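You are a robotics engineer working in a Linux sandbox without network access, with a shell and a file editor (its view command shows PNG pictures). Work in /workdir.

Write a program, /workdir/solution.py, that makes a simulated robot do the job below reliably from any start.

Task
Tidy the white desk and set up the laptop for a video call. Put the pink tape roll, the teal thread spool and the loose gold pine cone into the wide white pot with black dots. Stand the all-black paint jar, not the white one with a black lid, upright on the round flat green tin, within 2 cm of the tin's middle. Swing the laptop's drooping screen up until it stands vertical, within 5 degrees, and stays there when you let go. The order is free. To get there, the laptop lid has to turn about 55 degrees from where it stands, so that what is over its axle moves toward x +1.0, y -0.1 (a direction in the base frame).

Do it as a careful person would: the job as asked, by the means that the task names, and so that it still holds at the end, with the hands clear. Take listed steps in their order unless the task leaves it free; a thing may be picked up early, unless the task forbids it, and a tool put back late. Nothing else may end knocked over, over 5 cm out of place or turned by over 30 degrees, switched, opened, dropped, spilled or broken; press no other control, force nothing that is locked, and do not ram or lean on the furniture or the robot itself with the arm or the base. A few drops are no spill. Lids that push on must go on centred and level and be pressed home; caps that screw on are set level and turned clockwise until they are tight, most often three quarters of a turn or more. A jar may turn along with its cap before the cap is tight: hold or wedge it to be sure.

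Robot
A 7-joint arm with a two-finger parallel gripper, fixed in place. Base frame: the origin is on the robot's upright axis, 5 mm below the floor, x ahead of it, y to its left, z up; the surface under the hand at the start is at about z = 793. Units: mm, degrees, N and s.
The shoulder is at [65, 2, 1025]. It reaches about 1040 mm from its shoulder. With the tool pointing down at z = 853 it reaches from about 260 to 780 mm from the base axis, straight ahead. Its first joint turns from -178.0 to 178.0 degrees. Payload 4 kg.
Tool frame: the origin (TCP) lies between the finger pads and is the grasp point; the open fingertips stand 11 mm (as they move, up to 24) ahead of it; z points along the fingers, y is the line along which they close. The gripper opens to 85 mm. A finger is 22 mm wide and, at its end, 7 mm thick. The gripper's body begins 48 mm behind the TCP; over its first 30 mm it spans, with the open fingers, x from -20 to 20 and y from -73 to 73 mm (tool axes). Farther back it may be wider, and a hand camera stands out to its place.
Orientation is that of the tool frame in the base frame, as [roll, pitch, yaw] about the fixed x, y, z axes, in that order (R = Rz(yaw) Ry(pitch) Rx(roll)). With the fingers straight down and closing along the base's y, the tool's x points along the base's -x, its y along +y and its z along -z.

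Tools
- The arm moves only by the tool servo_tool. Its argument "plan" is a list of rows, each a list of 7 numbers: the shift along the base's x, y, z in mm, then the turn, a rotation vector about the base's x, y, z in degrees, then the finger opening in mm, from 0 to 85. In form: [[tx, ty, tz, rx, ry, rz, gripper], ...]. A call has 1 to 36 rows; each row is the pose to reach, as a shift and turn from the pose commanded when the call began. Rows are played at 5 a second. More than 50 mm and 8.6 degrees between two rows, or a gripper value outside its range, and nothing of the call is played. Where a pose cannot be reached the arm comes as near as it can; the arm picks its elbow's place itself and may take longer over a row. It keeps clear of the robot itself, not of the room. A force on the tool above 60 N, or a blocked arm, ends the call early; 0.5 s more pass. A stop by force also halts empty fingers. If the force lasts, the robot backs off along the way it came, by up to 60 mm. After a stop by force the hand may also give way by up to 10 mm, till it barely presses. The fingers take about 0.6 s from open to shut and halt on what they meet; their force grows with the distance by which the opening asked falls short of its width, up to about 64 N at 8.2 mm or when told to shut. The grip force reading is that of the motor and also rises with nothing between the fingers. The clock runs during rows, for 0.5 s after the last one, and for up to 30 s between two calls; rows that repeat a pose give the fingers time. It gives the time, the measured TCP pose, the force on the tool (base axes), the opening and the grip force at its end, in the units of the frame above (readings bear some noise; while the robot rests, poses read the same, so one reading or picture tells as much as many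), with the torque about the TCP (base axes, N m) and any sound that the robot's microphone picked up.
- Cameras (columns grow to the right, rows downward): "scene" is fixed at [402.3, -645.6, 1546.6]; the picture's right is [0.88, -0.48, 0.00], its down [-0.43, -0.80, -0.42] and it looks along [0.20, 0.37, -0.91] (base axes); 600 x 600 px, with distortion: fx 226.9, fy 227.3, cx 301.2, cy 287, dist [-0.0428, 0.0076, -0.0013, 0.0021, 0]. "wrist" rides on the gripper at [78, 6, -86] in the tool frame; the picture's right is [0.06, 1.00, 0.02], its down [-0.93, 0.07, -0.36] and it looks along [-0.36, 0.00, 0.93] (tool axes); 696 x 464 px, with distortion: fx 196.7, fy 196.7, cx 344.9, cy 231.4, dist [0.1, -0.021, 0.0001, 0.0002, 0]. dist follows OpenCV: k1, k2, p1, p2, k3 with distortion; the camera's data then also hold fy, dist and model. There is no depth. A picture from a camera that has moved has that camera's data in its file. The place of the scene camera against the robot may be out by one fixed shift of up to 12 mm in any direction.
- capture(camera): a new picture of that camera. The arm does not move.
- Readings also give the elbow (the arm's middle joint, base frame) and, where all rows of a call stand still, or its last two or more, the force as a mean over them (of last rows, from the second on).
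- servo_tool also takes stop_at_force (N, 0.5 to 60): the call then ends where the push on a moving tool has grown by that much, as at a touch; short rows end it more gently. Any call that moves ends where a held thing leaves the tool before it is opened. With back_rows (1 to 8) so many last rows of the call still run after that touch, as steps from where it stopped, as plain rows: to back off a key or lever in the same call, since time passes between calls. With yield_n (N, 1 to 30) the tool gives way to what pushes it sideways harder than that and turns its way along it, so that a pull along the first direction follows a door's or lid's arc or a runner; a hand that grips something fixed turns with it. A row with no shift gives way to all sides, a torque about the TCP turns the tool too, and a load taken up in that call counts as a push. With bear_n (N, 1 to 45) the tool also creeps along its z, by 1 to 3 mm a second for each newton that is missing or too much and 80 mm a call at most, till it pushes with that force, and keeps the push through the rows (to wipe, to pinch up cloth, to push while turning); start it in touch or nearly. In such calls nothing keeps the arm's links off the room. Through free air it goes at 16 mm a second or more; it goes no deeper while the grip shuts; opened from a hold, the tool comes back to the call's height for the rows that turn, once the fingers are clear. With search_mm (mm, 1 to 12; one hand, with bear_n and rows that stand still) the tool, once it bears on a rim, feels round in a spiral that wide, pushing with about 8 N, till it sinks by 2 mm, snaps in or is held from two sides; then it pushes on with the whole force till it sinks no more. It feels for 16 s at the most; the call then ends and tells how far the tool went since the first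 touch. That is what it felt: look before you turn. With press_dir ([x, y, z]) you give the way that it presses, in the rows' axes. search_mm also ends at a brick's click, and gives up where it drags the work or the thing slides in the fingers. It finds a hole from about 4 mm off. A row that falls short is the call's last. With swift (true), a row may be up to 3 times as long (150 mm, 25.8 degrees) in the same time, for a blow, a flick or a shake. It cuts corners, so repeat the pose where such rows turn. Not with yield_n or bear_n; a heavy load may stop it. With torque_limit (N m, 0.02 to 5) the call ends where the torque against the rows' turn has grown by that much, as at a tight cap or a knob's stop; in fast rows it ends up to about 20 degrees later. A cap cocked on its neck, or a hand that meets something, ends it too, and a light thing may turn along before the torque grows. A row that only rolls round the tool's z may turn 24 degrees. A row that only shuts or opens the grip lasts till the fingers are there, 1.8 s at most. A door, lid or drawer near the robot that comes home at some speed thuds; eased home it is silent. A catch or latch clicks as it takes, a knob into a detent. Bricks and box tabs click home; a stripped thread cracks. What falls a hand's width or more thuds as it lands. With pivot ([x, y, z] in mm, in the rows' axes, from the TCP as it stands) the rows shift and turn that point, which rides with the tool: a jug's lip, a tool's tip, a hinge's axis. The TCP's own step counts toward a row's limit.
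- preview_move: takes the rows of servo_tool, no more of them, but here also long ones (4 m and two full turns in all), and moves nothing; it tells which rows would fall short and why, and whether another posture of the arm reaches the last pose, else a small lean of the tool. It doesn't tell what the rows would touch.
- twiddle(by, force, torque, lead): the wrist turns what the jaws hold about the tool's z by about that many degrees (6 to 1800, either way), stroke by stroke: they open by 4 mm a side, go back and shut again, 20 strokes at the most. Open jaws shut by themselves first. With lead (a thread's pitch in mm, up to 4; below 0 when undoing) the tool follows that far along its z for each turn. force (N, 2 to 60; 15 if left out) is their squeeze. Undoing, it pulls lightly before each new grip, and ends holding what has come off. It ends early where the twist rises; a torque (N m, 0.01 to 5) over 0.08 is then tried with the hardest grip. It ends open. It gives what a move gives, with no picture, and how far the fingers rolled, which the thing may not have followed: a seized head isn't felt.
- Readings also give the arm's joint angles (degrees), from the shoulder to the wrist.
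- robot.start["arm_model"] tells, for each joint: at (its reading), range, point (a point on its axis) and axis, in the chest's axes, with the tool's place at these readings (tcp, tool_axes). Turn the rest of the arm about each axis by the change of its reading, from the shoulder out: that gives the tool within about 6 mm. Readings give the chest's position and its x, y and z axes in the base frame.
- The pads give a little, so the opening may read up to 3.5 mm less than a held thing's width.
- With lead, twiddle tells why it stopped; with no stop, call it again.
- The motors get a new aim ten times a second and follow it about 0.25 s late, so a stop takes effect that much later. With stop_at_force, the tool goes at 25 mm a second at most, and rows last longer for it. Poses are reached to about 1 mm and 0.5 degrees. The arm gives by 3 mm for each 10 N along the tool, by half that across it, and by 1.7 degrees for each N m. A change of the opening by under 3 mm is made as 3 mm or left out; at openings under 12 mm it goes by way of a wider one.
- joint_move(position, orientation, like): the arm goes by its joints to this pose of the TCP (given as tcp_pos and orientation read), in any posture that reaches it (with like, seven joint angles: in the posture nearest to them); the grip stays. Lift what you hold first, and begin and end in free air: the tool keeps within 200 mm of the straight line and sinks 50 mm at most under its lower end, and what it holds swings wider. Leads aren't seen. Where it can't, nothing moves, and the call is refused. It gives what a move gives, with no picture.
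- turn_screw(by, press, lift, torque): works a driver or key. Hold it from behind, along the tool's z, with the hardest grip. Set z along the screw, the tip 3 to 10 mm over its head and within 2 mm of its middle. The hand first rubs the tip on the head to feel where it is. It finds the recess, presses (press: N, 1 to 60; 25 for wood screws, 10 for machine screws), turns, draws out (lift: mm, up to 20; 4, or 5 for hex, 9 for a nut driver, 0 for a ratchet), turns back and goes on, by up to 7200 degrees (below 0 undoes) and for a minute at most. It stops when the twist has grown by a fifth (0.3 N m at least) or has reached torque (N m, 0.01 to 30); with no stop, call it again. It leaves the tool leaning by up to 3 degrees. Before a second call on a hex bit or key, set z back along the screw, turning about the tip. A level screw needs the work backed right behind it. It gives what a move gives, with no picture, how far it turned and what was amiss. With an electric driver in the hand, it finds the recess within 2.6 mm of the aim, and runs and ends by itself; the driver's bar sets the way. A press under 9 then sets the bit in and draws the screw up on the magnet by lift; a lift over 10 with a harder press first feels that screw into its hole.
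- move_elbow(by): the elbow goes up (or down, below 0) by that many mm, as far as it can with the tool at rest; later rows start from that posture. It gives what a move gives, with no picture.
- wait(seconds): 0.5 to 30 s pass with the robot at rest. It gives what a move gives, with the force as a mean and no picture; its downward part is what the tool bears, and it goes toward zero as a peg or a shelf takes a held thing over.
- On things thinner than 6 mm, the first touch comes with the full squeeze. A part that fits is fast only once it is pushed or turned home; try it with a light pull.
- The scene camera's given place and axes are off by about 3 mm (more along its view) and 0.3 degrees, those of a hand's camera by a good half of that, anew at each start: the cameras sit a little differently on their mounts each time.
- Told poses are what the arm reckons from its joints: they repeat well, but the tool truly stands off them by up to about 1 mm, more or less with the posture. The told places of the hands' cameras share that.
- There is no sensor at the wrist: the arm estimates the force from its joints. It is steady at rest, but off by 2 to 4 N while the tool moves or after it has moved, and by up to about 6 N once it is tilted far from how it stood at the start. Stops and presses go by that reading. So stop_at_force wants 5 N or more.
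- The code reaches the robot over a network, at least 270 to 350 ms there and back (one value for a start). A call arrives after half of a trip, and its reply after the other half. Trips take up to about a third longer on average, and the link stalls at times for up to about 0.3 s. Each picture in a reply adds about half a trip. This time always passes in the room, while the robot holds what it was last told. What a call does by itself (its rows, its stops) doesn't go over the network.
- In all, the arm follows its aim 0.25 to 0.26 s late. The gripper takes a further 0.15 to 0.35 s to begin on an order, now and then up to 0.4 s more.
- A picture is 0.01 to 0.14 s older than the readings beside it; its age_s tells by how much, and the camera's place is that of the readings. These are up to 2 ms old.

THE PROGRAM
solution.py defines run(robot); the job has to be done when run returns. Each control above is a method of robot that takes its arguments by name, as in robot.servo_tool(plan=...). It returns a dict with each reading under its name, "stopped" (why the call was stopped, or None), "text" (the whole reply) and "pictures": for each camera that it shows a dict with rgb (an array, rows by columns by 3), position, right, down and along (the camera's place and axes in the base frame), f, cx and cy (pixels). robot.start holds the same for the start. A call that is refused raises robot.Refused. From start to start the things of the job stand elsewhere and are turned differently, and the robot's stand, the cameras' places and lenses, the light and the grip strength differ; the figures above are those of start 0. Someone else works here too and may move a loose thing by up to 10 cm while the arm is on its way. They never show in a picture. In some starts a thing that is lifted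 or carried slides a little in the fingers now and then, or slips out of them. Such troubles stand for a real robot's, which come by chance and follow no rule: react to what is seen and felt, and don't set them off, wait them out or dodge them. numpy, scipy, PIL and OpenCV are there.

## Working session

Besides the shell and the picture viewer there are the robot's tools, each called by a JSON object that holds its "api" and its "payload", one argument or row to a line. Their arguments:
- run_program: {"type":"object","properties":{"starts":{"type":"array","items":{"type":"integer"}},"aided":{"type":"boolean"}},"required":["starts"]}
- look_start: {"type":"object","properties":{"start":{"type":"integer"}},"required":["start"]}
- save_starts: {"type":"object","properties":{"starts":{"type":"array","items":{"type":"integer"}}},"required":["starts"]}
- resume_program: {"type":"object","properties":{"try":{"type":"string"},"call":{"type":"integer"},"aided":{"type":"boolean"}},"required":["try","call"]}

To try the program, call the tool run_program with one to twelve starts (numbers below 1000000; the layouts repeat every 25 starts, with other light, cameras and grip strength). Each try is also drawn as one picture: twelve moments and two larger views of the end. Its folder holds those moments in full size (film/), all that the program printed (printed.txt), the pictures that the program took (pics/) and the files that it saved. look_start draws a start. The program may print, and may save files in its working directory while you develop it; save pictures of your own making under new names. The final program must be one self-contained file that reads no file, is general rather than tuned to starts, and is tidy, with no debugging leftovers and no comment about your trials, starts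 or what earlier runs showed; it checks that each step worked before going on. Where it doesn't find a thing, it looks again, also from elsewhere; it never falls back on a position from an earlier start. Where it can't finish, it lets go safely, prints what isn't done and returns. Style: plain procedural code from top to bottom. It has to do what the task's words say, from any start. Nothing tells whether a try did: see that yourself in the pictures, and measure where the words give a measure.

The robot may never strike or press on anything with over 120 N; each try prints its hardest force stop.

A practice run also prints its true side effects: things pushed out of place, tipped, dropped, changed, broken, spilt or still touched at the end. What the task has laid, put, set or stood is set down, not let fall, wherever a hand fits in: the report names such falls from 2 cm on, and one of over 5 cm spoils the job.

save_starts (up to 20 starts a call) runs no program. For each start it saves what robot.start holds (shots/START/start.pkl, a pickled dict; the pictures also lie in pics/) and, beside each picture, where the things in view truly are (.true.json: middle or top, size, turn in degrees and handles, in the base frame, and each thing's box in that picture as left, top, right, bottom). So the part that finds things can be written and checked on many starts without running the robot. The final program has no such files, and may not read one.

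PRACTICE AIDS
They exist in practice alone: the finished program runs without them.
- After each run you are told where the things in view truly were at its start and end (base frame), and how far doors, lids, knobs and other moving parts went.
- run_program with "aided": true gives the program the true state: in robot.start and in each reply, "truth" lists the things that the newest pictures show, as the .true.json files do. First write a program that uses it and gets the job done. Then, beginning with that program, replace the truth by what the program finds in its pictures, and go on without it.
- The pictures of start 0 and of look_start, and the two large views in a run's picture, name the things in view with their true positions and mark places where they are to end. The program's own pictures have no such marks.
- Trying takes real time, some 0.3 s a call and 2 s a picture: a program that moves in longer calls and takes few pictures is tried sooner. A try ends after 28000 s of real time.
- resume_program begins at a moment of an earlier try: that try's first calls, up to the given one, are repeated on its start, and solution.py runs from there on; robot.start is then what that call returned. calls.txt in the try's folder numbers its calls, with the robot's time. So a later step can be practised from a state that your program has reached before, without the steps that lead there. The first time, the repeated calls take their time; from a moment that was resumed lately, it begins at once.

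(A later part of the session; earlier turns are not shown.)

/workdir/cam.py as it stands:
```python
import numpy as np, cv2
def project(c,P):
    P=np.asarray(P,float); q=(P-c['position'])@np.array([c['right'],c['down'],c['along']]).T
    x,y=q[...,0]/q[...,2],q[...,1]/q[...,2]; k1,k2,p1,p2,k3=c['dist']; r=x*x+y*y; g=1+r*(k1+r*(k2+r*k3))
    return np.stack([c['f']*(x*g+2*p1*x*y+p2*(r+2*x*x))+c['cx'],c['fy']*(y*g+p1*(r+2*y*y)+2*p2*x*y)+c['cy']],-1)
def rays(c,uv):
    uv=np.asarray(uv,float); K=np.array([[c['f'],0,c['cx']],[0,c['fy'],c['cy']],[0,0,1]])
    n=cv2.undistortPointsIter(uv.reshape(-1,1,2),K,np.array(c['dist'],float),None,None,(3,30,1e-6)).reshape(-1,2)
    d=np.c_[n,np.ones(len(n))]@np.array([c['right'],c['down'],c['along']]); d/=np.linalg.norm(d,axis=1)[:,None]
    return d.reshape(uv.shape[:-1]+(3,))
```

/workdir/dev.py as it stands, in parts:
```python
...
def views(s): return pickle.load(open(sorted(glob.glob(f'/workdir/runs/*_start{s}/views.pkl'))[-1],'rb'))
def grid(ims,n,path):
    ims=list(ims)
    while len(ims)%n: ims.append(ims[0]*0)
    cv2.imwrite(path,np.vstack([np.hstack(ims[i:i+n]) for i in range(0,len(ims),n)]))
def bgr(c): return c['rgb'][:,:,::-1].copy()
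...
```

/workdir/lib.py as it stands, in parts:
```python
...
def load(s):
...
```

```bash
cd /workdir && cat base.py && echo "########" && cat e23.py && echo "########" && cat e25.py
```

```text
import numpy as np, cv2, pickle, time
from scipy.spatial.transform import Rotation as Ro
np.set_printoptions(suppress=True,precision=1,linewidth=200)
S={}
def note(r):
    if 'tcp_pos' in r:
        S['r']=r; S['p']=np.array(r['tcp_pos'],float); S['R']=Ro.from_euler('xyz',r['orientation'],degrees=True).as_matrix()
    for t in r.get('truth',[]) or []:
        if isinstance(t,dict): S.setdefault('T',[]).append(t)
    return r
def toolR(heading,tilt=0,side=0):
    # heading: direction (deg) in which the tool's x (camera) points; tilt>0 lifts the camera side
    return (Ro.from_euler('z',heading,degrees=True)*Ro.from_euler('x',180,degrees=True)*Ro.from_euler('y',tilt,degrees=True)*Ro.from_euler('x',side,degrees=True)).as_matrix()
def rows_to(p,R,g,step=45,turn=8):
    d=np.array(p,float)-S['p']; rv=Ro.from_matrix(R@S['R'].T).as_rotvec(degrees=True)
    n=int(max(1,np.ceil(np.linalg.norm(d)/step),np.ceil(np.linalg.norm(rv)/turn)))
    return [[*map(float,d*k/n),*map(float,rv*k/n),float(g)] for k in range(1,n+1)]
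def move(robot,p,R=None,g=None,step=45,**kw):
    if R is None: R=S['R']
    if g is None: g=S.get('g',85)
    S['g']=g
    return note(robot.servo_tool(plan=rows_to(p,R,g,step),**kw))
def jmove(robot,p,R,like):
    return note(robot.joint_move(position=[float(x) for x in p],orientation=[float(x) for x in Ro.from_matrix(R).as_euler('xyz',degrees=True)],like=[float(x) for x in like]))
def tr(name,near=None):
    L=[t for t in S['T'] if t['name']==name and (near is None or np.linalg.norm(np.array(t['centre'])-near)<200)]
    return L[-1]
def true_frame():
    lid=tr('laptop lid'); tin=tr('wax tin'); z=tin['foot_top_z'][0]; sc=tin['size'][0]/108
    ay=np.array(lid['axis']);ay/=np.linalg.norm(ay); ax=np.cross(ay,[0,0,1]); D=np.array([ax,ay,[0,0,1]])
    o=np.array(lid['pivot']);o[2]=z
    return o,D,sc,np.degrees(np.arctan2(ax[1],ax[0]))
def pr(n):
    r=S['r']; print(n,r['tcp_pos'],r['ft_force'],r['finger_gap'],r['grip_force'],np.round(r['joint angles']).astype(int),(r['stopped'] or '')[:60],r.get('sound',''))
def lidinfo():
    t=tr('laptop lid'); print('     ',t['centre'],t['pivot'],t['now'],[(u['centre'],u['tilt']) for u in S['r']['truth'] if u['name'] in('laptop','laptop riser')])
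def path(robot,poses,**kw):
    rows=[[*map(float,np.array(p)-S['p']),*map(float,Ro.from_matrix(R@S['R'].T).as_rotvec(degrees=True)),float(g)] for p,R,g in poses]
    S['g']=poses[-1][2]
    return note(robot.servo_tool(plan=rows,**kw))
def Hd(D,th,roll=0,yaw=0):
    # tool pitched th below level, pointing at the lid; roll 0: camera to the left, roll 90: camera on top
    t=np.radians(th); z=np.array([np.cos(t),0,-np.sin(t)]); x=np.array([0,1.,0]); R=np.c_[x,np.cross(z,x),z]
    return D.T@Ro.from_euler('z',yaw,degrees=True).as_matrix()@R@Ro.from_euler('z',roll,degrees=True).as_matrix()
def posture(p,R):
    w=np.array(p)-309.5*R[:,2]-[60,1.3,1025]; r=np.hypot(w[0],w[1]); d=min(np.hypot(r,w[2]),735); a,b=420.8,314.4
    q1=np.arctan2(w[1],w[0]); q4=np.pi-np.arccos((a*a+b*b-d*d)/(2*a*b)); q2=np.arctan2(r,w[2])-np.arccos((a*a+d*d-b*b)/(2*a*d))
    M=Ro.from_euler('ZY',[q1,q2+q4]).as_matrix().T@R@np.diag([-1,-1,1.])
    e=Ro.from_matrix(M).as_euler('ZYZ',degrees=True)
    if abs(e[0])>90: e=np.array([e[0]+180,-e[1],e[2]+180])
    e=(e+180)%360-180
    return np.r_[np.degrees([q1,q2,0,q4]),-e[0],e[1],-e[2]]
def jgo(robot,p,R): return jmove(robot,p,R,posture(p,R))
########
TIP=np.array([0,0,24.])
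def rot(axis,deg): return Ro.from_rotvec(np.array(axis,float)*deg,degrees=True).as_matrix()
def run(robot):
    r=note(robot.start)
    o,D0,sc,yaw0=true_frame(); piv0=np.array(tr('laptop lid')['pivot']); L=284*sc
    def st(n,show=True):
        D=true_frame()[1]
        t=tr('laptop lid'); z=D@S['R'][:,2]; tip=D@(S['p']+S['R']@TIP-t['pivot']); th=np.arctan2(-z[2],z[0]); a=np.radians(t['now'])
        F=D@S['r']['ft_force']; T=D@(S['r']['torque']+np.cross(-S['R']@TIP/1000,S['r']['ft_force']))
        if show or S['r']['stopped']: print(n,'th %.1f a %.1f'%(np.degrees(th),t['now']),tip.round().astype(int),(D0@(t['pivot']-piv0)).round().astype(int),'yaw %.1f'%(true_frame()[3]-yaw0),F.round().astype(int),np.round(S['r']['joint angles']).astype(int)[1:6],(S['r']['stopped'] or ''))
        return np.degrees(th)
    def pitch_for(a,rb,l,w,clear=0): return a+np.degrees(np.arcsin((rb*np.sin(np.radians(a))-clear)/np.hypot(l,w))-np.arctan2(w,l))
    jgo(robot,np.array([420,-140,1180])@D0,toolR(yaw0,30)); move(robot,S['p'],None,0)
    lag=5
    for kind in 'ABPCC':
        o,D,sc,yaw=true_frame(); piv=np.array(tr('laptop lid')['pivot']); an=tr('laptop lid')['now']; a=np.radians(an); E=L*np.array([np.cos(a),np.sin(a)])
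        if np.linalg.norm(piv-piv0)>48: print('abort'); return
        if an>87: break
        if kind=='P':
            R=Hd(D,an); p=piv-R[:,2]*(L-14)
            move(robot,p-R[:,2]*70-D[0]*40,R,50,step=30); jgo(robot,p-R[:,2]*70,R); move(robot,p,R,50,step=15); move(robot,p,R,2); st('pinch %.1f'%S['r']['finger_gap'])
            Z=rot([0,0,1],yaw0-yaw); p=piv0-D0[0]*35+Z@(p-piv); R=Z@R
            move(robot,p,R,2,step=6); st('pulled'); move(robot,p,R,50); move(robot,p-R[:,2]*60,R,50,step=20); move(robot,S['p']-D0[0]*120,R,0,step=30); st('free')
            continue
        rb,y0,head,wc,lean,N={'A':(172*sc,100*sc,130,60,0,42),'B':(172*sc,100*sc,50,91,0,42),'C':(110,192*sc+6,50,0,18,36)}[kind]
        if kind=='C':
            for rb in range(115,70,-5):
                th1=pitch_for(89,rb,181,80.6)+lag
                w=piv+np.array([-rb-15-317*np.cos(np.radians(th1)),y0-103,317*np.sin(np.radians(th1))])@D
                if np.linalg.norm(w-[60,0,1025])<700: break
            print('rb',rb,np.linalg.norm(w-[60,0,1025]).round(),'lag',lag)
        T0=piv+np.array([-rb,y0,0])@D; az=yaw if kind=='C' else np.degrees(np.arctan2(T0[1]-1.3,T0[0]-60)); U=np.array([np.cos(np.radians(az)),np.sin(np.radians(az)),0]); AX=np.cross([0,0,1],U)
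        def pose(u,h,th):
            R=rot(AX,th-90)@rot(U,lean)@toolR(az+head); return T0+U*(rb-u)/(U@D[0])+[0,0,h]-R@TIP,R,0
        if kind=='C':
            th0=pitch_for(an,rb,181,80.6,16)
            way=[pose(rb+120*(1-f),11+80*(1-f),th0) for f in np.linspace(0,1,10)]
        else:
            e=E-[rb,11]; d=np.linalg.norm(e); th0=np.degrees(np.arctan2(e[1],e[0])-np.arcsin(wc/d)); l0=np.sqrt(d*d-wc*wc)
            way=[]
            for f in np.linspace(0,1,16):
                th=88+(th0-88)*f**1.5; t=np.radians(th); q=E+np.array([np.sin(t),-np.cos(t)])*(wc+15*(1-f*f))-l0*f*np.array([np.cos(t),np.sin(t)])
                way.append(pose(q[0],max(q[1],11),th))
            l,w=(208,38)
            d=np.hypot(l,w); th1=np.degrees(np.arccos((L*L-d*d-rb*rb)/(2*d*rb))-np.arctan2(w,l))+3
            if kind=='B': th1=pitch_for(64,rb,183,80.6)+7
        move(robot,*way[0],step=30); st('pre',0)
        if kind!='C': jgo(robot,*way[0][:2])
        path(robot,way[1:]); st('in',kind=='C')
        kw=dict(bear_n=N,press_dir=[0,0,-1])
        def turn(angs,pull):
            note(robot.servo_tool(plan=[[*map(float,-U*t),*map(float,AX*x),0] for x,t in zip(angs,pull)],pivot=[float(x) for x in S['R']@TIP],**kw))
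        note(robot.servo_tool(plan=[[0,0,0,0,0,0,0]]*8,**kw)); st('bear',kind=='C')
        d=th1-th0; k=np.arange(1,37)
        turn(np.interp(k,[0,26,28,36],[0,d,d,d-14]),np.interp(k,[0,8,28,36],[0,15,15,8] if kind=='C' else [0,8,8,5]))
        st('end')
        if kind!='A': lag=th1-pitch_for(tr('laptop lid')['now'],rb,182,80.6); print('lag',lag)
        note(robot.servo_tool(plan=[[0,0,7.*i,0,0,0,0] for i in(1,2,3,4,5,6)])); st('off')
        move(robot,S['p']+[0,0,60]-U*70,step=20); st('out',0)
        if kind=='B': move(robot,S['p']+[0,0,170]-U*20)
    st('final')
########
def ok(p,R):
    d=np.linalg.norm(p-309.5*R[:,2]-[60,1.3,1025]); q=posture(p,R)
    return 285<d<705 and abs(q[5])<112 and abs(q[6])<165
def run(robot):
    note(robot.start); o,D,sc,yaw=true_frame(); V={'start':robot.start['pictures']['wrist'],'scene':robot.start['pictures']['scene']}
    c=V['start']; CAM=S['R'].T@(c['position']-S['p']); a=S['R'].T@c['along']; mid=(np.degrees(np.arctan2(a[0],a[2])+np.arctan(0.92*c['cy']/c['fy']))-33)/2
    def cap(n):
        V[n]=note(robot.capture(camera='wrist'))['pictures']['wrist']; V[n]['lid']=tr('laptop lid')
    def look(n,eye,target,head):
        d=np.subtract(target,eye); u=np.array([np.cos(np.radians(head)),np.sin(np.radians(head)),0]); R=toolR(head,np.degrees(np.arctan2(d@u,-d[2]))-mid); p=eye-R@CAM
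        try: jgo(robot,p,R)
        except robot.Refused: print(n,'refused',end='; '); move(robot,p,R)
        cap(n)
        if not ok(p,R) or S['r']['stopped']: print(n,np.round(S['r']['joint angles']).astype(int),S['r']['stopped'] or '',end='; ')
    W=lambda x,y,z: o+np.array([x*sc,y*sc,z])@D
    look('first',np.array([380,0,1400.]),[640,0,850],0)
    look('lapR',W(-400,-130,600),W(-150,0,170),yaw)
    look('right',W(-400,-330,460),W(-260,-480,60),yaw-35)
    pot=np.array(tr('polka dot pot')['centre']); az=np.degrees(np.arctan2(pot[1],pot[0]-60))
    look('pot',pot+[0,0,66+230]-80*np.array([np.cos(np.radians(az)),np.sin(np.radians(az)),0]),pot+[0,0,66],az)
    look('t1',W(-390,200,430),W(-320,200,30),yaw)
    look('t2',W(-390,470,430),W(-320,470,30),yaw)
    look('lapL',W(-400,300,600),W(-150,0,170),yaw)
    T=[]
    for t in S['T']:
        if not any(t['name']==u['name'] and np.linalg.norm(np.subtract(t['centre'],u['centre']))<5 for u in T): T.append(t)
    V['truth']=T
    R=toolR(yaw+15,60); tip=R@[11,0,24]; rc=284*sc-14; piv0=np.array(tr('laptop lid')['pivot'])
    for b in (43,65,90):
        piv=np.array(tr('laptop lid')['pivot']); a0=tr('laptop lid')['now']
        def at(a,rad,off=0):
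            a=np.radians(a); return piv+np.array([-rad*np.cos(a)-(3.5+off)*np.sin(a),0,rad*np.sin(a)-(3.5+off)*np.cos(a)])@D-tip
        move(robot,S['p'],None,0)
        try: jgo(robot,at(a0,rc+60,10),R)
        except robot.Refused: print('refused',end='; '); move(robot,at(a0,rc+60,10),R)
        path(robot,[(at(a0,rc+k,f),R,0) for k,f in((40,18),(20,18),(0,15),(0,8))]); q=np.round(S['r']['joint angles']).astype(int)[1:6]
        path(robot,[(at(x,rc),R,0) for x in np.linspace(a0-1.5,b,9)[1:]],stop_at_force=9); stopped=S['r']['stopped']
        a1=tr('laptop lid')['now']; n=np.array([-np.sin(np.radians(a1)),0,-np.cos(np.radians(a1))])@D
        move(robot,S['p']+n*20,R,step=5); move(robot,at(a1,rc+60,20),R,step=20); move(robot,S['p']+[0,0,40],R,85)
        print(b,q if b==43 else '','STOP' if stopped else '',tr('laptop lid')['now'],(D@(tr('laptop lid')['pivot']-piv0)).round()[:2],end='; ')
        look('lid%dR'%b,W(-400,-130,600),W(-130,0,200),yaw)
        look('lid%dL'%b,W(-400,300,600),W(-130,0,200),yaw)
        if stopped or np.linalg.norm(tr('laptop lid')['pivot']-piv0)>12: break
    pickle.dump(V,open('views.pkl','wb'))
    jgo(robot,[250,350,1300],toolR(110,50))
```

```bash
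cd /workdir && cat lib.py && echo "########" && cat dev.py && echo "########" && cat t5.py && ls runs
```

```text
import glob
for _f in sorted(glob.glob('/workdir/src/*.py')): exec(compile(open(_f).read(),_f,'exec'))
import dev,pickle,time
from dev import grid,bgr
np.set_printoptions(suppress=True,precision=1,linewidth=200)
def load(s):
    V=dev.views(s); c=V['start']; st=dev.start(s%25); R0=Rotation.from_euler('xyz',st['orientation'],degrees=True).as_matrix()
    A0=np.array([c['right'],c['down'],c['along']])@R0; e0=np.array([79,0,-83.])
    out={'truth':V['truth']}
    for k,c in V.items():
        if k=='truth': continue
        if k=='scene': out[k]=prepare(c); continue
        R=np.array([c['right'],c['down'],c['along']]).T@A0; out[k]=prepare(c,c['position']-R@e0,R)
    return out
def true_lap(V,k='first'):
    lid=V[k].get('lid') or [t for t in V['truth'] if t['name']=='laptop lid'][0]; lap=[t for t in V['truth'] if t['name']=='laptop'][0]
    return np.array([*lid['pivot'],atan2(-lid['axis'][0],lid['axis'][1]),lap['size'][0]/420,lid['now']])
def draw(view,pts,col=(0,0,255),im=None,z=2):
    if im is None: im=cv2.resize(np.uint8(np.clip(bgr(view)*(200/np.percentile(view['grey'],95)),0,255)),None,fx=z,fy=z,interpolation=cv2.INTER_CUBIC)
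    for u,v in project(view,pts): cv2.circle(im,(int(round(((u+.5)*z-.5)*4)),int(round(((v+.5)*z-.5)*4))),4,col,-1,cv2.LINE_AA,2)
    return im
########
import json,pickle,numpy as np,cv2
from cam import *
np.set_printoptions(suppress=True,precision=1,linewidth=200)
def truth(s):
    L=[]
    for k in (s%25,s%25+25):
      if k>39: continue
      for c in('scene','wrist'):
        for t in json.load(open(f'/workdir/shots/{k}/pics/000_{c}.true.json'))['things']:
            if not any(t['name']==u['name'] and np.linalg.norm(np.subtract(t['centre'],u['centre']))<5 for u in L): L.append(t)
    return L
def frame(L):
    lid=[t for t in L if t['name']=='laptop lid'][0]; tin=[t for t in L if t['name']=='wax tin'][0]
    z=tin['foot_top_z'][0]; pot=[t for t in L if t['name']=='polka dot pot'][0]
    sc=(sum(pot['size'])+sum(tin['size']))/(157+154+132+108*2+48)
    ay=np.array(lid['axis']);ay/=np.linalg.norm(ay); ax=np.cross(ay,[0,0,1]); R=np.array([ax,ay,[0,0,1]])
    o=np.array(lid['pivot']);o[2]=z
    return o,R,sc
def start(s): return pickle.load(open(f'/workdir/shots/{s}/start.pkl','rb'))
def tri(obs):
    A=np.zeros((3,3));b=np.zeros(3);Ls=[]
    for s,uv in obs.items():
        c=start(s)['pictures']['scene'];o,R,sc=frame(truth(s))
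        d=R@rays(c,uv);p=R@(c['position']-o)/sc;M=np.eye(3)-np.outer(d,d);A+=M;b+=M@p;Ls.append((M,p))
    x=np.linalg.solve(A,b);return x,np.array([np.linalg.norm(M@(x-p)) for M,p in Ls])
import glob
def views(s): return pickle.load(open(sorted(glob.glob(f'/workdir/runs/*_start{s}/views.pkl'))[-1],'rb'))
def grid(ims,n,path):
    ims=list(ims)
    while len(ims)%n: ims.append(ims[0]*0)
    cv2.imwrite(path,np.vstack([np.hstack(ims[i:i+n]) for i in range(0,len(ims),n)]))
def bgr(c): return c['rgb'][:,:,::-1].copy()
def pic(path):
    c=json.load(open(path.replace('.png','.json'))); c['rgb']=cv2.imread(path)[:,:,::-1].copy()
    for k in('position','right','down','along'): c[k]=np.array(c[k])
    return c
def plane_view(c,o,ex,ey,xs,ys):
    X,Y=np.meshgrid(xs,ys);P=o+X[...,None]*ex+Y[...,None]*ey;uv=project(c,P).astype(np.float32)
    q=(P-c['position']);ok=(q@c['along'])>0.4*np.linalg.norm(q,axis=-1);uv[~ok]=-1
    return cv2.remap(bgr(c),uv[...,0],uv[...,1],cv2.INTER_CUBIC)
########
from lib import *
f=np.array([1,1,1,1,100,1]); ims=[]
for s in (228,204,220,208,211,215,201,203,205,210):
    V=load(s); T=true_lap(V); t0=time.time()
    g=spot_laptop([V['first'],V['scene']]); t1=time.time()
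    a,sa=fit_laptop([V['first'],V['start']],g,[30,30,30,8,.05,5])
    b,sb=fit_laptop([V[k] for k in('first','lapR','lapL','t1','t2','right')],[a['numbers']],[30,30,30,8,.05,10])
    c,sc=fit_laptop([V[k] for k in('first','lapR','lapL','t1','t2','right','start')],[a['numbers']],[30,30,30,8,.05,10])
    print(s,(a['numbers']-T)*f,'%.2f'%sa,(b['numbers']-T)*f,'%.2f'%sb,(c['numbers']-T)*f,'%.2f'%sc)
    for k in(43,65,90):
        if 'lid%dR'%k in V:
            vs=[V['lid%dR'%k],V['lid%dL'%k]]
            d,sd=fit_laptop(vs,[[*b['numbers'][:5],a] for a in range(30,101,5)],[25,15,1,4,.003,8]); print('   ',k,(d['numbers']-true_lap(V,'lid%dR'%k))*f,'%.2f'%sd)
            if s==228 and k>50:
                for v in vs: o=laptop_outline(d['numbers'],v['eye']); ims.append(draw(v,o[0][o[3]])[:560,200:1200+100])
grid(ims,2,'v/a.png')
003_start2
004_start26
005_start100
005_start103
006_start100
006_start110
007_start100
007_start5
007_start8
008_start0
008_start100
008_start25
008_start50
009_start1
009_start10
009_start100
009_start2
009_start25
009_start3
009_start4
009_start6
009_start7
009_start9
010_start25
010_start6
011_start5
012_start0
012_start2
012_start25
013_start10
013_start25
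014_start100
014_start5
015_start100
015_start6
016_start100
017_start100
017_start6
018_start100
018_start6
019_start0
020_start100
020_start25
020_start6
021_start100
021_start25
022_start100
022_start25
022_start6
023_start100
023_start25
023_start6
024_start201
024_start203
024_start205
024_start210
025_start204
025_start208
025_start211
025_start215
025_start220
025_start228
```

```bash
cd /workdir && cat t6.py && python -c "
from lib import *
V=dev.views(228)
for t in V['truth']: print(t)
"
```

```text
from lib import *
ims=[]
for s in (201,205,203,210,211):
    V=load(s); o=true_lap(V)
    for n in('paper tape roll','thread spool','pine cone','chalk paint pot','wax tin'):
        t=min([t for t in V['truth'] if t['name']==n],key=lambda t:norm(axes(o[3])@(t['centre']-o[:3])-[-400,400,-70]))
        for k in('t1','t2'):
            v=V[k]; c=np.array(t['centre']); d=unit(c-v['eye']); ex=unit(np.cross(d,[1,0,0])); ey=np.cross(d,ex); w=80 if n=='wax tin' else 60
            im=dev.plane_view(v,c,ex,ey,np.linspace(-w,w,170),np.linspace(-w,w,170)); white=np.median(v['colour'][(v['shade']>.75)&(v['free']>0)],axis=0)
            ims.append(np.uint8(np.clip(im/white[::-1]*210,0,255)))
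grid(ims,10,'v/a.png')
{'name': 'paper tape roll', 'centre': [242.0, 314.0, 793.0], 'size': [48.0, 48.0, 16.0], 'yaw': -56.0, 'tilt': 0, 'foot_top_z': [785.0, 801.0]}
{'name': 'polka dot pot', 'centre': [819.0, -88.0, 850.0], 'size': [155.0, 151.0, 130.0], 'yaw': -59.0, 'tilt': 0, 'foot_top_z': [785.0, 915.0]}
{'name': 'thread spool', 'centre': [163.0, 337.0, 814.0], 'size': [29.0, 29.0, 58.0], 'yaw': 161.0, 'tilt': 0, 'foot_top_z': [785.0, 843.0]}
{'name': 'pine cone', 'centre': [274.0, 414.0, 818.0], 'size': [52.0, 52.0, 66.0], 'yaw': 12.0, 'tilt': 0, 'foot_top_z': [785.0, 851.0]}
{'name': 'chalk paint pot', 'centre': [106.0, 415.0, 824.0], 'size': [64.0, 64.0, 78.0], 'yaw': -69.0, 'tilt': 0, 'foot_top_z': [785.0, 863.0]}
{'name': 'wax tin', 'centre': [157.0, 516.0, 809.0], 'size': [107.0, 107.0, 48.0], 'yaw': -25.0, 'tilt': 0, 'foot_top_z': [785.0, 833.0]}
{'name': 'laptop lid', 'centre': [592.0, 320.0, 963.0], 'moves': 'turns', 'axis': [-0.68, 0.73, 0.0], 'pivot': [676.0, 398.0, 883.0], 'now': 35.0, 'shut_open': [0.0, 125.0]}
{'name': 'laptop power key', 'centre': [618.0, 96.0, 880.0], 'handles': [[618.0, 96.0, 883.0]], 'moves': 'slides', 'axis': [0.0, 0.0, -1.0], 'now': -0.0, 'shut_open': [0.0, 3.0]}
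{'name': 'note slip', 'centre': [438.0, 143.0, 786.0], 'corners': [[514.0, 134.0, 786.0], [414.0, 216.0, 786.0], [362.0, 152.0, 785.0], [462.0, 70.0, 785.0]], 'top_z': 786.0, 'own_corners': [[362.0, 152.0, 785.0], [462.0, 70.0, 785.0], [514.0, 134.0, 786.0], [414.0, 216.0, 786.0]], 'lies_open': 1.0}
{'name': 'note slip', 'centre': [544.0, 44.0, 786.0], 'corners': [[621.0, 41.0, 785.0], [515.0, 115.0, 785.0], [467.0, 47.0, 785.0], [573.0, -27.0, 786.0]], 'top_z': 787.0, 'own_corners': [[467.0, 47.0, 785.0], [573.0, -27.0, 786.0], [621.0, 41.0, 785.0], [515.0, 115.0, 785.0]], 'lies_open': 1.0}
{'name': 'paper tape roll', 'centre': [506.0, -178.0, 845.0], 'size': [48.0, 48.0, 16.0], 'yaw': -43.0, 'tilt': 0, 'foot_top_z': [837.0, 852.0]}
{'name': 'note slip', 'centre': [332.0, 242.0, 786.0], 'corners': [[408.0, 228.0, 786.0], [313.0, 316.0, 785.0], [257.0, 256.0, 785.0], [351.0, 167.0, 785.0]], 'top_z': 786.0, 'own_corners': [[257.0, 256.0, 785.0], [351.0, 167.0, 785.0], [408.0, 228.0, 786.0], [313.0, 316.0, 785.0]], 'lies_open': 1.0}
{'name': 'laptop', 'centre': [573.0, 302.0, 869.0], 'size': [414.0, 288.0, 19.0], 'yaw': -47.0, 'tilt': 0, 'foot_top_z': [860.0, 879.0]}
{'name': 'laptop riser', 'centre': [570.0, 300.0, 823.0], 'size': [358.0, 257.0, 75.0], 'yaw': -47.0, 'tilt': 0, 'foot_top_z': [785.0, 860.0]}
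{'name': 'clear tub', 'centre': [436.0, -264.0, 868.0], 'size': [115.0, 112.0, 62.0], 'yaw': -52.0, 'tilt': 0, 'foot_top_z': [837.0, 898.0]}
{'name': 'computer mouse', 'centre': [668.0, -40.0, 804.0], 'size': [93.0, 46.0, 37.0], 'yaw': -38.0, 'tilt': 0, 'foot_top_z': [785.0, 823.0]}
{'name': 'bead jar', 'centre': [721.0, 43.0, 836.0], 'size': [61.0, 61.0, 102.0], 'yaw': -21.0, 'tilt': 0, 'foot_top_z': [785.0, 887.0]}
{'name': 'paint brush', 'centre': [981.0, -97.0, 935.0], 'size': [10.0, 10.0, 284.0], 'yaw': 5.0, 'tilt': 0, 'foot_top_z': [793.0, 1077.0]}
{'name': 'paint brush', 'centre': [932.0, 72.0, 916.0], 'size': [10.0, 10.0, 245.0], 'yaw': 16.0, 'tilt': 0, 'foot_top_z': [793.0, 1039.0]}
{'name': 'ink bottle', 'centre': [896.0, -246.0, 848.0], 'size': [43.0, 43.0, 126.0], 'yaw': -83.0, 'tilt': 0, 'foot_top_z': [785.0, 911.0]}
{'name': 'paint brush', 'centre': [951.0, 71.0, 932.0], 'size': [10.0, 10.0, 278.0], 'yaw': 13.0, 'tilt': 0, 'foot_top_z': [793.0, 1071.0]}
{'name': 'paint brush', 'centre': [933.0, 91.0, 919.0], 'size': [10.0, 10.0, 252.0], 'yaw': 83.0, 'tilt': 0, 'foot_top_z': [793.0, 1045.0]}
{'name': 'paint brush', 'centre': [994.0, -83.0, 933.0], 'size': [10.0, 10.0, 278.0], 'yaw': 44.0, 'tilt': 0, 'foot_top_z': [793.0, 1072.0]}
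{'name': 'paint brush', 'centre': [953.0, 90.0, 943.0], 'size': [10.0, 10.0, 300.0], 'yaw': 7.0, 'tilt': 0, 'foot_top_z': [793.0, 1093.0]}
{'name': 'chalk paint pot', 'centre': [334.0, 577.0, 824.0], 'size': [64.0, 64.0, 78.0], 'yaw': -43.0, 'tilt': 0, 'foot_top_z': [785.0, 863.0]}
```

View /workdir/v/a.png

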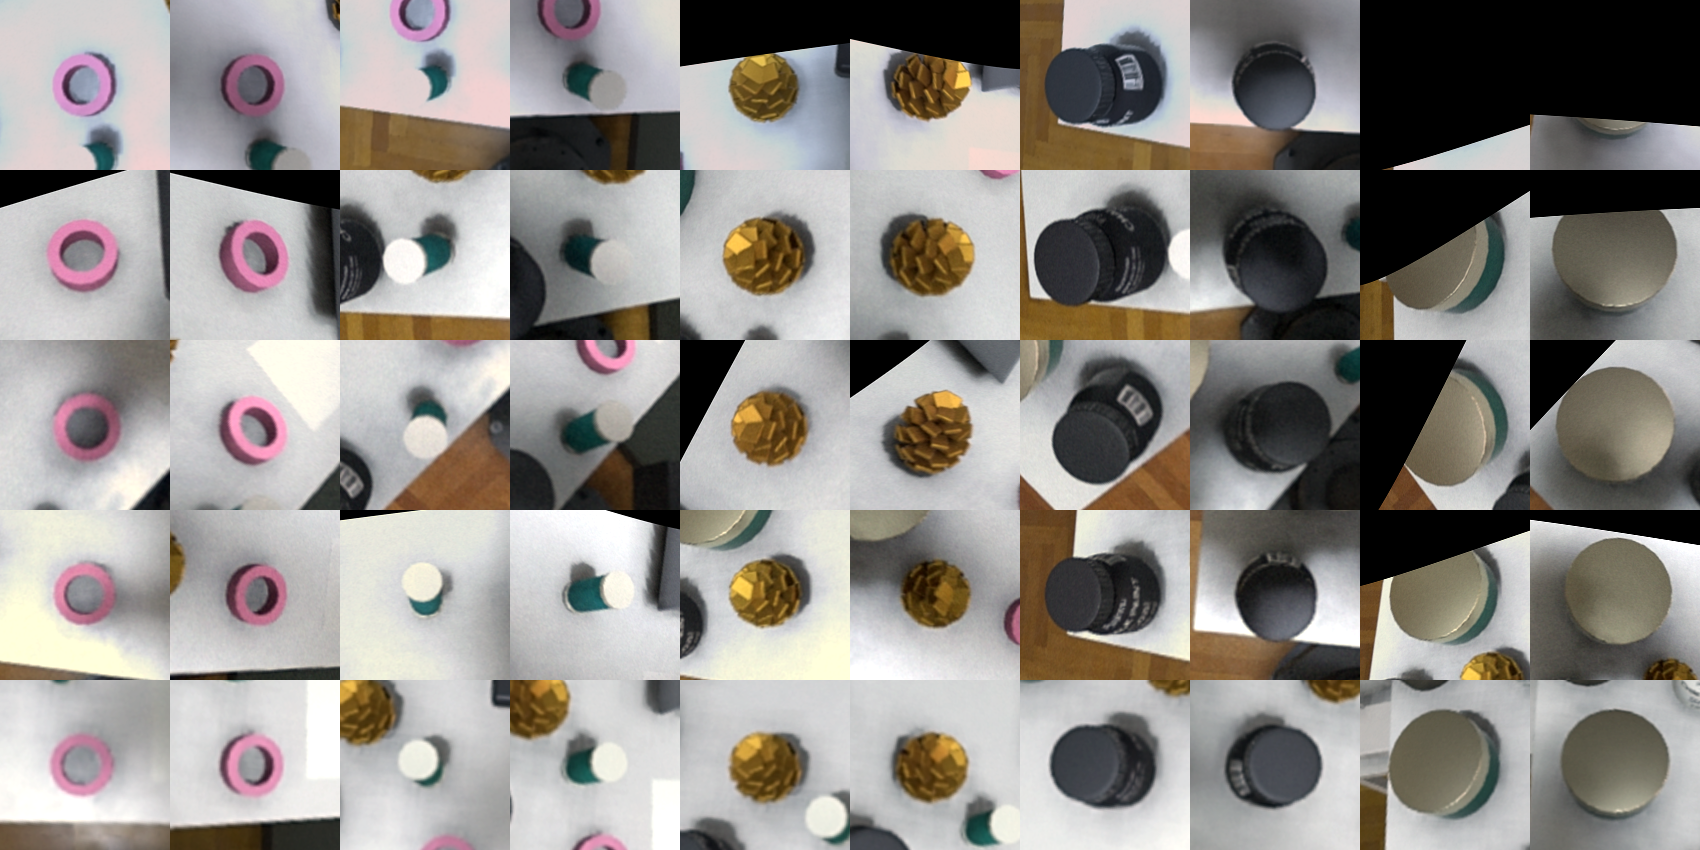

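```bash
cd /workdir && cat > t7.py <<'E'
from lib import *
import sys
ims=[]
for s in map(int,sys.argv[1:]):
    V=load(s)
    for k in('lapL','t1','t2','lapR','right','pot'):
        v=V[k]; white=np.median(v['colour'][(v['shade']>.75)&(v['free']>0)],axis=0)
        ims.append(np.uint8(np.clip(bgr(v)/white[::-1]*210,0,255))[:340])
grid(ims,3,'v/a.png')
E
python t7.py 204 228
```

```text
(no output)
```

View /workdir/v/a.png

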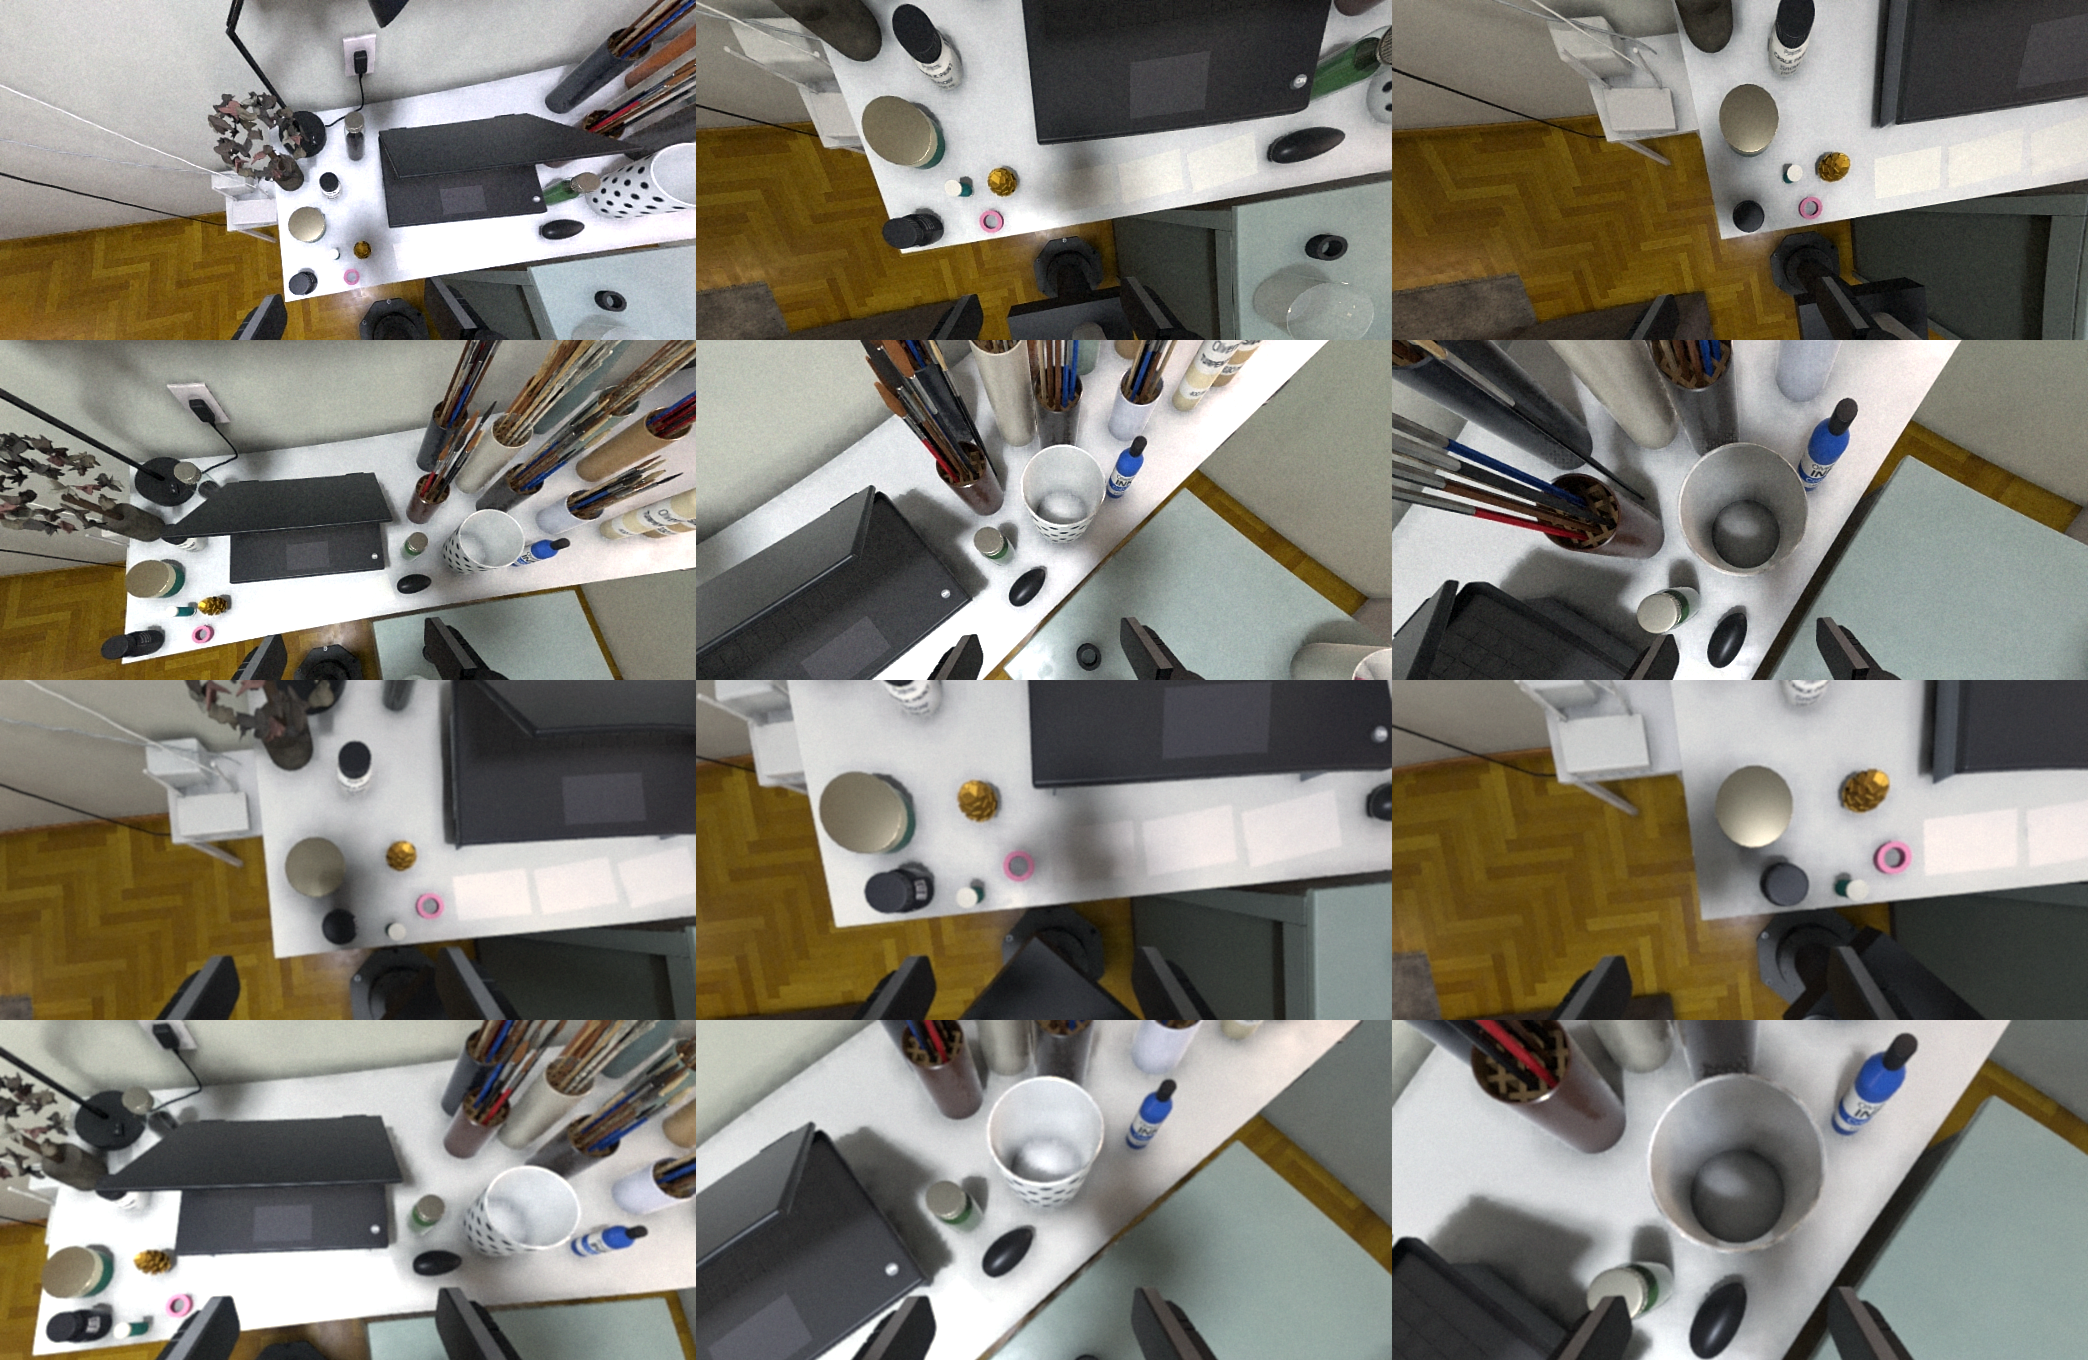

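```bash
cd /workdir && cat runs/006_start110/printed.txt | cut -c1-220 | head -40; cat runs/006_start110/calls.txt | cut -c1-200 | head -30; python -c "
from lib import *
for s in range(40):
    L=[]
    for c in('scene','wrist'):
        L+=dev.json.load(open(f'/workdir/shots/{s}/pics/000_{c}.true.json'))['things']
    print(s,{(t['name'],t['tilt']) for t in L if t.get('tilt',0)>2 and t['name']!='paint brush'},end=' ')
"
```

```text
pre [429.2, -203.3, 994.6] [-0.8, 0.6, -1.4] 0.0 64.0 [59.2, -40.9, 79.9, 144.9, -54.0, -22.0, 89.0] None 
under [443.5, -206.0, 977.1] [0.1, 2.0, -3.1] 0.0 64.9 [107.1, -101.7, 26.6, 145.1, -77.9, -117.4, 123.4] None 
35 [467.0, -208.9, 958.4] [-0.6, 1.4, -2.7] 0.0 64.4 [109.7, -108.3, 28.9, 144.9, -68.5, -117.3, 130.4] None 
40 [530.9, -215.4, 923.0] [-6.2, 3.7, 0.3] 0.0 70.6 [102.3, -113.0, 55.4, 142.4, -45.3, -95.2, 132.0] None 
45 [546.8, -217.2, 935.9] [-0.1, 0.6, -3.7] 0.0 64.2 [102.3, -108.5, 57.8, 139.6, -46.0, -91.7, 128.8] None 
50 [558.3, -220.0, 949.7] [0.3, 1.9, -3.5] 0.0 64.4 [103.4, -105.7, 57.0, 137.0, -47.6, -91.1, 128.5] None 
{'name': 'laptop lid', 'centre': [665.0, -236.0, 845.0], 'moves': 'turns', 'axis': [0.19, 0.98, 0.0], 'pivot': [771.0, -256.0, 780.0], 'now': 31.4, 'shut_open': [0.0, 125.0]}
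55 [574.1, -223.0, 961.0] [-1.5, 1.6, -4.3] 0.0 64.7 [104.6, -104.8, 55.9, 133.7, -48.6, -89.5, 130.1] None 
60 [589.6, -225.8, 972.6] [-0.8, 1.7, -3.6] 0.0 64.2 [106.6, -103.1, 55.4, 130.9, -48.3, -89.8, 130.4] None 
65 [606.1, -228.2, 981.3] [0.0, 2.4, -4.1] 0.0 64.4 [107.7, -101.9, 55.6, 127.9, -48.2, -88.1, 130.7] None 
70 [624.0, -232.1, 990.7] [-1.1, 0.3, -2.8] 0.0 64.5 [109.3, -101.0, 54.6, 123.8, -49.2, -87.0, 132.9] None 
{'name': 'laptop lid', 'centre': [665.0, -236.0, 845.0], 'moves': 'turns', 'axis': [0.19, 0.98, 0.0], 'pivot': [771.0, -256.0, 780.0], 'now': 31.4, 'shut_open': [0.0, 125.0]}
75 [642.5, -235.0, 994.9] [-0.2, 2.3, -2.9] 0.0 65.1 [110.9, -99.8, 55.8, 120.8, -47.9, -85.8, 133.1] None 
80 [660.4, -238.9, 999.9] [-0.7, 1.0, -4.2] 0.0 64.3 [112.2, -99.7, 55.7, 117.5, -47.4, -84.1, 134.6] None 
85 [679.6, -242.1, 1003.2] [-0.7, 1.3, -2.7] 0.0 64.6 [113.9, -99.3, 55.8, 113.8, -47.0, -82.7, 136.2] None 
90 [698.9, -245.5, 1003.7] [-0.9, 1.5, -3.4] 0.0 64.9 [115.2, -98.7, 56.7, 110.2, -46.5, -80.5, 137.1] None 
{'name': 'laptop lid', 'centre': [665.0, -236.0, 845.0], 'moves': 'turns', 'axis': [0.19, 0.98, 0.0], 'pivot': [771.0, -256.0, 780.0], 'now': 31.4, 'shut_open': [0.0, 125.0]}
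{'name': 'laptop lid', 'centre': [665.0, -236.0, 845.0], 'moves': 'turns', 'axis': [0.19, 0.98, 0.0], 'pivot': [771.0, -256.0, 780.0], 'now': 31.4, 'shut_open': [0.0, 125.0]}
touch [437.5, 41.4, 709.1] [-1.3, -0.3, 0.5] 70.4 0.2 [140.1, -78.6, 105.2, 121.5, -92.1, -71.2, 89.8] stopped in row 10: the force on the tool changed by as much as was asked; the commanded pose now lies on the row's li
[ 728. -251.  693.] t: 51.0
tcp_pos: [437.5, 41.4, 709.1]
orientation: [180.0, 0.1, -10.5]
ft_force: [-1.3, -0.3, 0.5]
torque: [0.14, 0.02, 0.05]
finger_gap: 70.4
grip_force: 0.2
joint angles: [140.1, -78.6, 105.2, 121.5, -92.1, -71.2, 89.8]
elbow: [384.0, -252.9, 1114.0]
joints allow a turn about the tool's z of: [320.0, -80.0]
chest position: [-0.0, 0.0, 1024.6]
chest axes: [[1.0, 0.0, 0.0], [0.0, 1.0, 0.0], [0.0, 0.0, 1.0]]
stopped in row 10: the force on the tool changed by as much as was asked; the commanded pose now lies on the row's line, as far along as the tool got
grip [436.9, 40.5, 717.7] [-0.1, -1.3, -2.1] 42.0 22.3 [139.8, -77.6, 104.3, 121.6, -93.4, -71.5, 90.2] None 
lift [437.2, 41.3, 920.0] [-0.6, 0.7, -0.1] 42.0 22.1 [134.1, -58.2, 82.2, 111.6, -122.2, -85.0, 103.1] None 
above [397.3, -616.1, 872.8] [0.4, 0.6, -2.2] 38.4 0.0 [91.1, -76.1, 90.4, 61.5, -94.0, -83.9, 145.8] stopped in row 15: the held thing left the tool; the commanded pose is now the measured one 
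in [403.0, -624.1, 813.2] [0.6, 1.4, 0.8] 38.4 0.0 [91.4, -81.2, 92.7, 62.3, -90.2, -79.3, 144.2] None 
down [407.0, -634.3, 753.9] [-0.4, 0.7, -1.0] 38.4 0.1 [92.7, -86.2, 94.8, 59.8, -87.2, -75.6, 145.2] None 
{'name': 'polka dot pot', 'centre': [398.0, -616.0, 751.0], 'size': [140.0, 136.0, 117.0], 'yaw': -170.0, 'tilt': 0, 'foot_top_z': [693.0, 810.0]} {'name': 'paper tape roll', 'centre': [429.0, -617.0, 705.0], 'size': [43
open [407.1, -634.2, 753.9] [0.0, 0.9, -1.7] 48.4 0.1 [92.6, -86.2, 94.7, 59.9, -87.2, -75.6, 145.7] None 
{'name': 'polka dot pot', 'centre': [397.0, -617.0, 751.0], 'size': [140.0, 136.0, 117.0], 'yaw': -170.0, 'tilt': 0, 'foot_top_z': [693.0, 810.0]} {'name': 'paper tape roll', 'centre': [428.0, -618.0, 705.0], 'size': [43
1 9.3 s joint_move
2 12.5 s servo_tool
3 17.4 s servo_tool
4 19.2 s servo_tool
5 22.2 s servo_tool
6 23.9 s servo_tool
7 25.3 s servo_tool
8 25.8 s capture
9 27.5 s servo_tool
10 29.0 s servo_tool
11 30.6 s servo_tool
12 32.2 s servo_tool
13 32.5 s capture
14 34.2 s servo_tool
15 35.7 s servo_tool
16 37.2 s servo_tool
17 38.7 s servo_tool
18 39.0 s capture
19 40.8 s servo_tool
20 41.2 s capture
21 43.9 s servo_tool
22 46.6 s servo_tool
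23 48.0 s servo_tool
24 51.0 s servo_tool
25 52.1 s servo_tool
26 53.6 s servo_tool
27 55.7 s servo_tool
28 56.2 s capture
29 60.6 s servo_tool
30 60.9 s capture
0 set() 1 set() 2 set() 3 set() 4 set() 5 set() 6 set() 7 set() 8 set() 9 set() 10 set() 11 set() 12 set() 13 set() 14 set() 15 set() 16 set() 17 set() 18 set() 19 set() 20 set() 21 set() 22 set() 23 set() 24 set() 25 set() 26 set() 27 set() 28 set() 29 set() 30 set() 31 set() 32 set() 33 set() 34 set() 35 set() 36 set() 37 set() 38 set() 39 set() 
```

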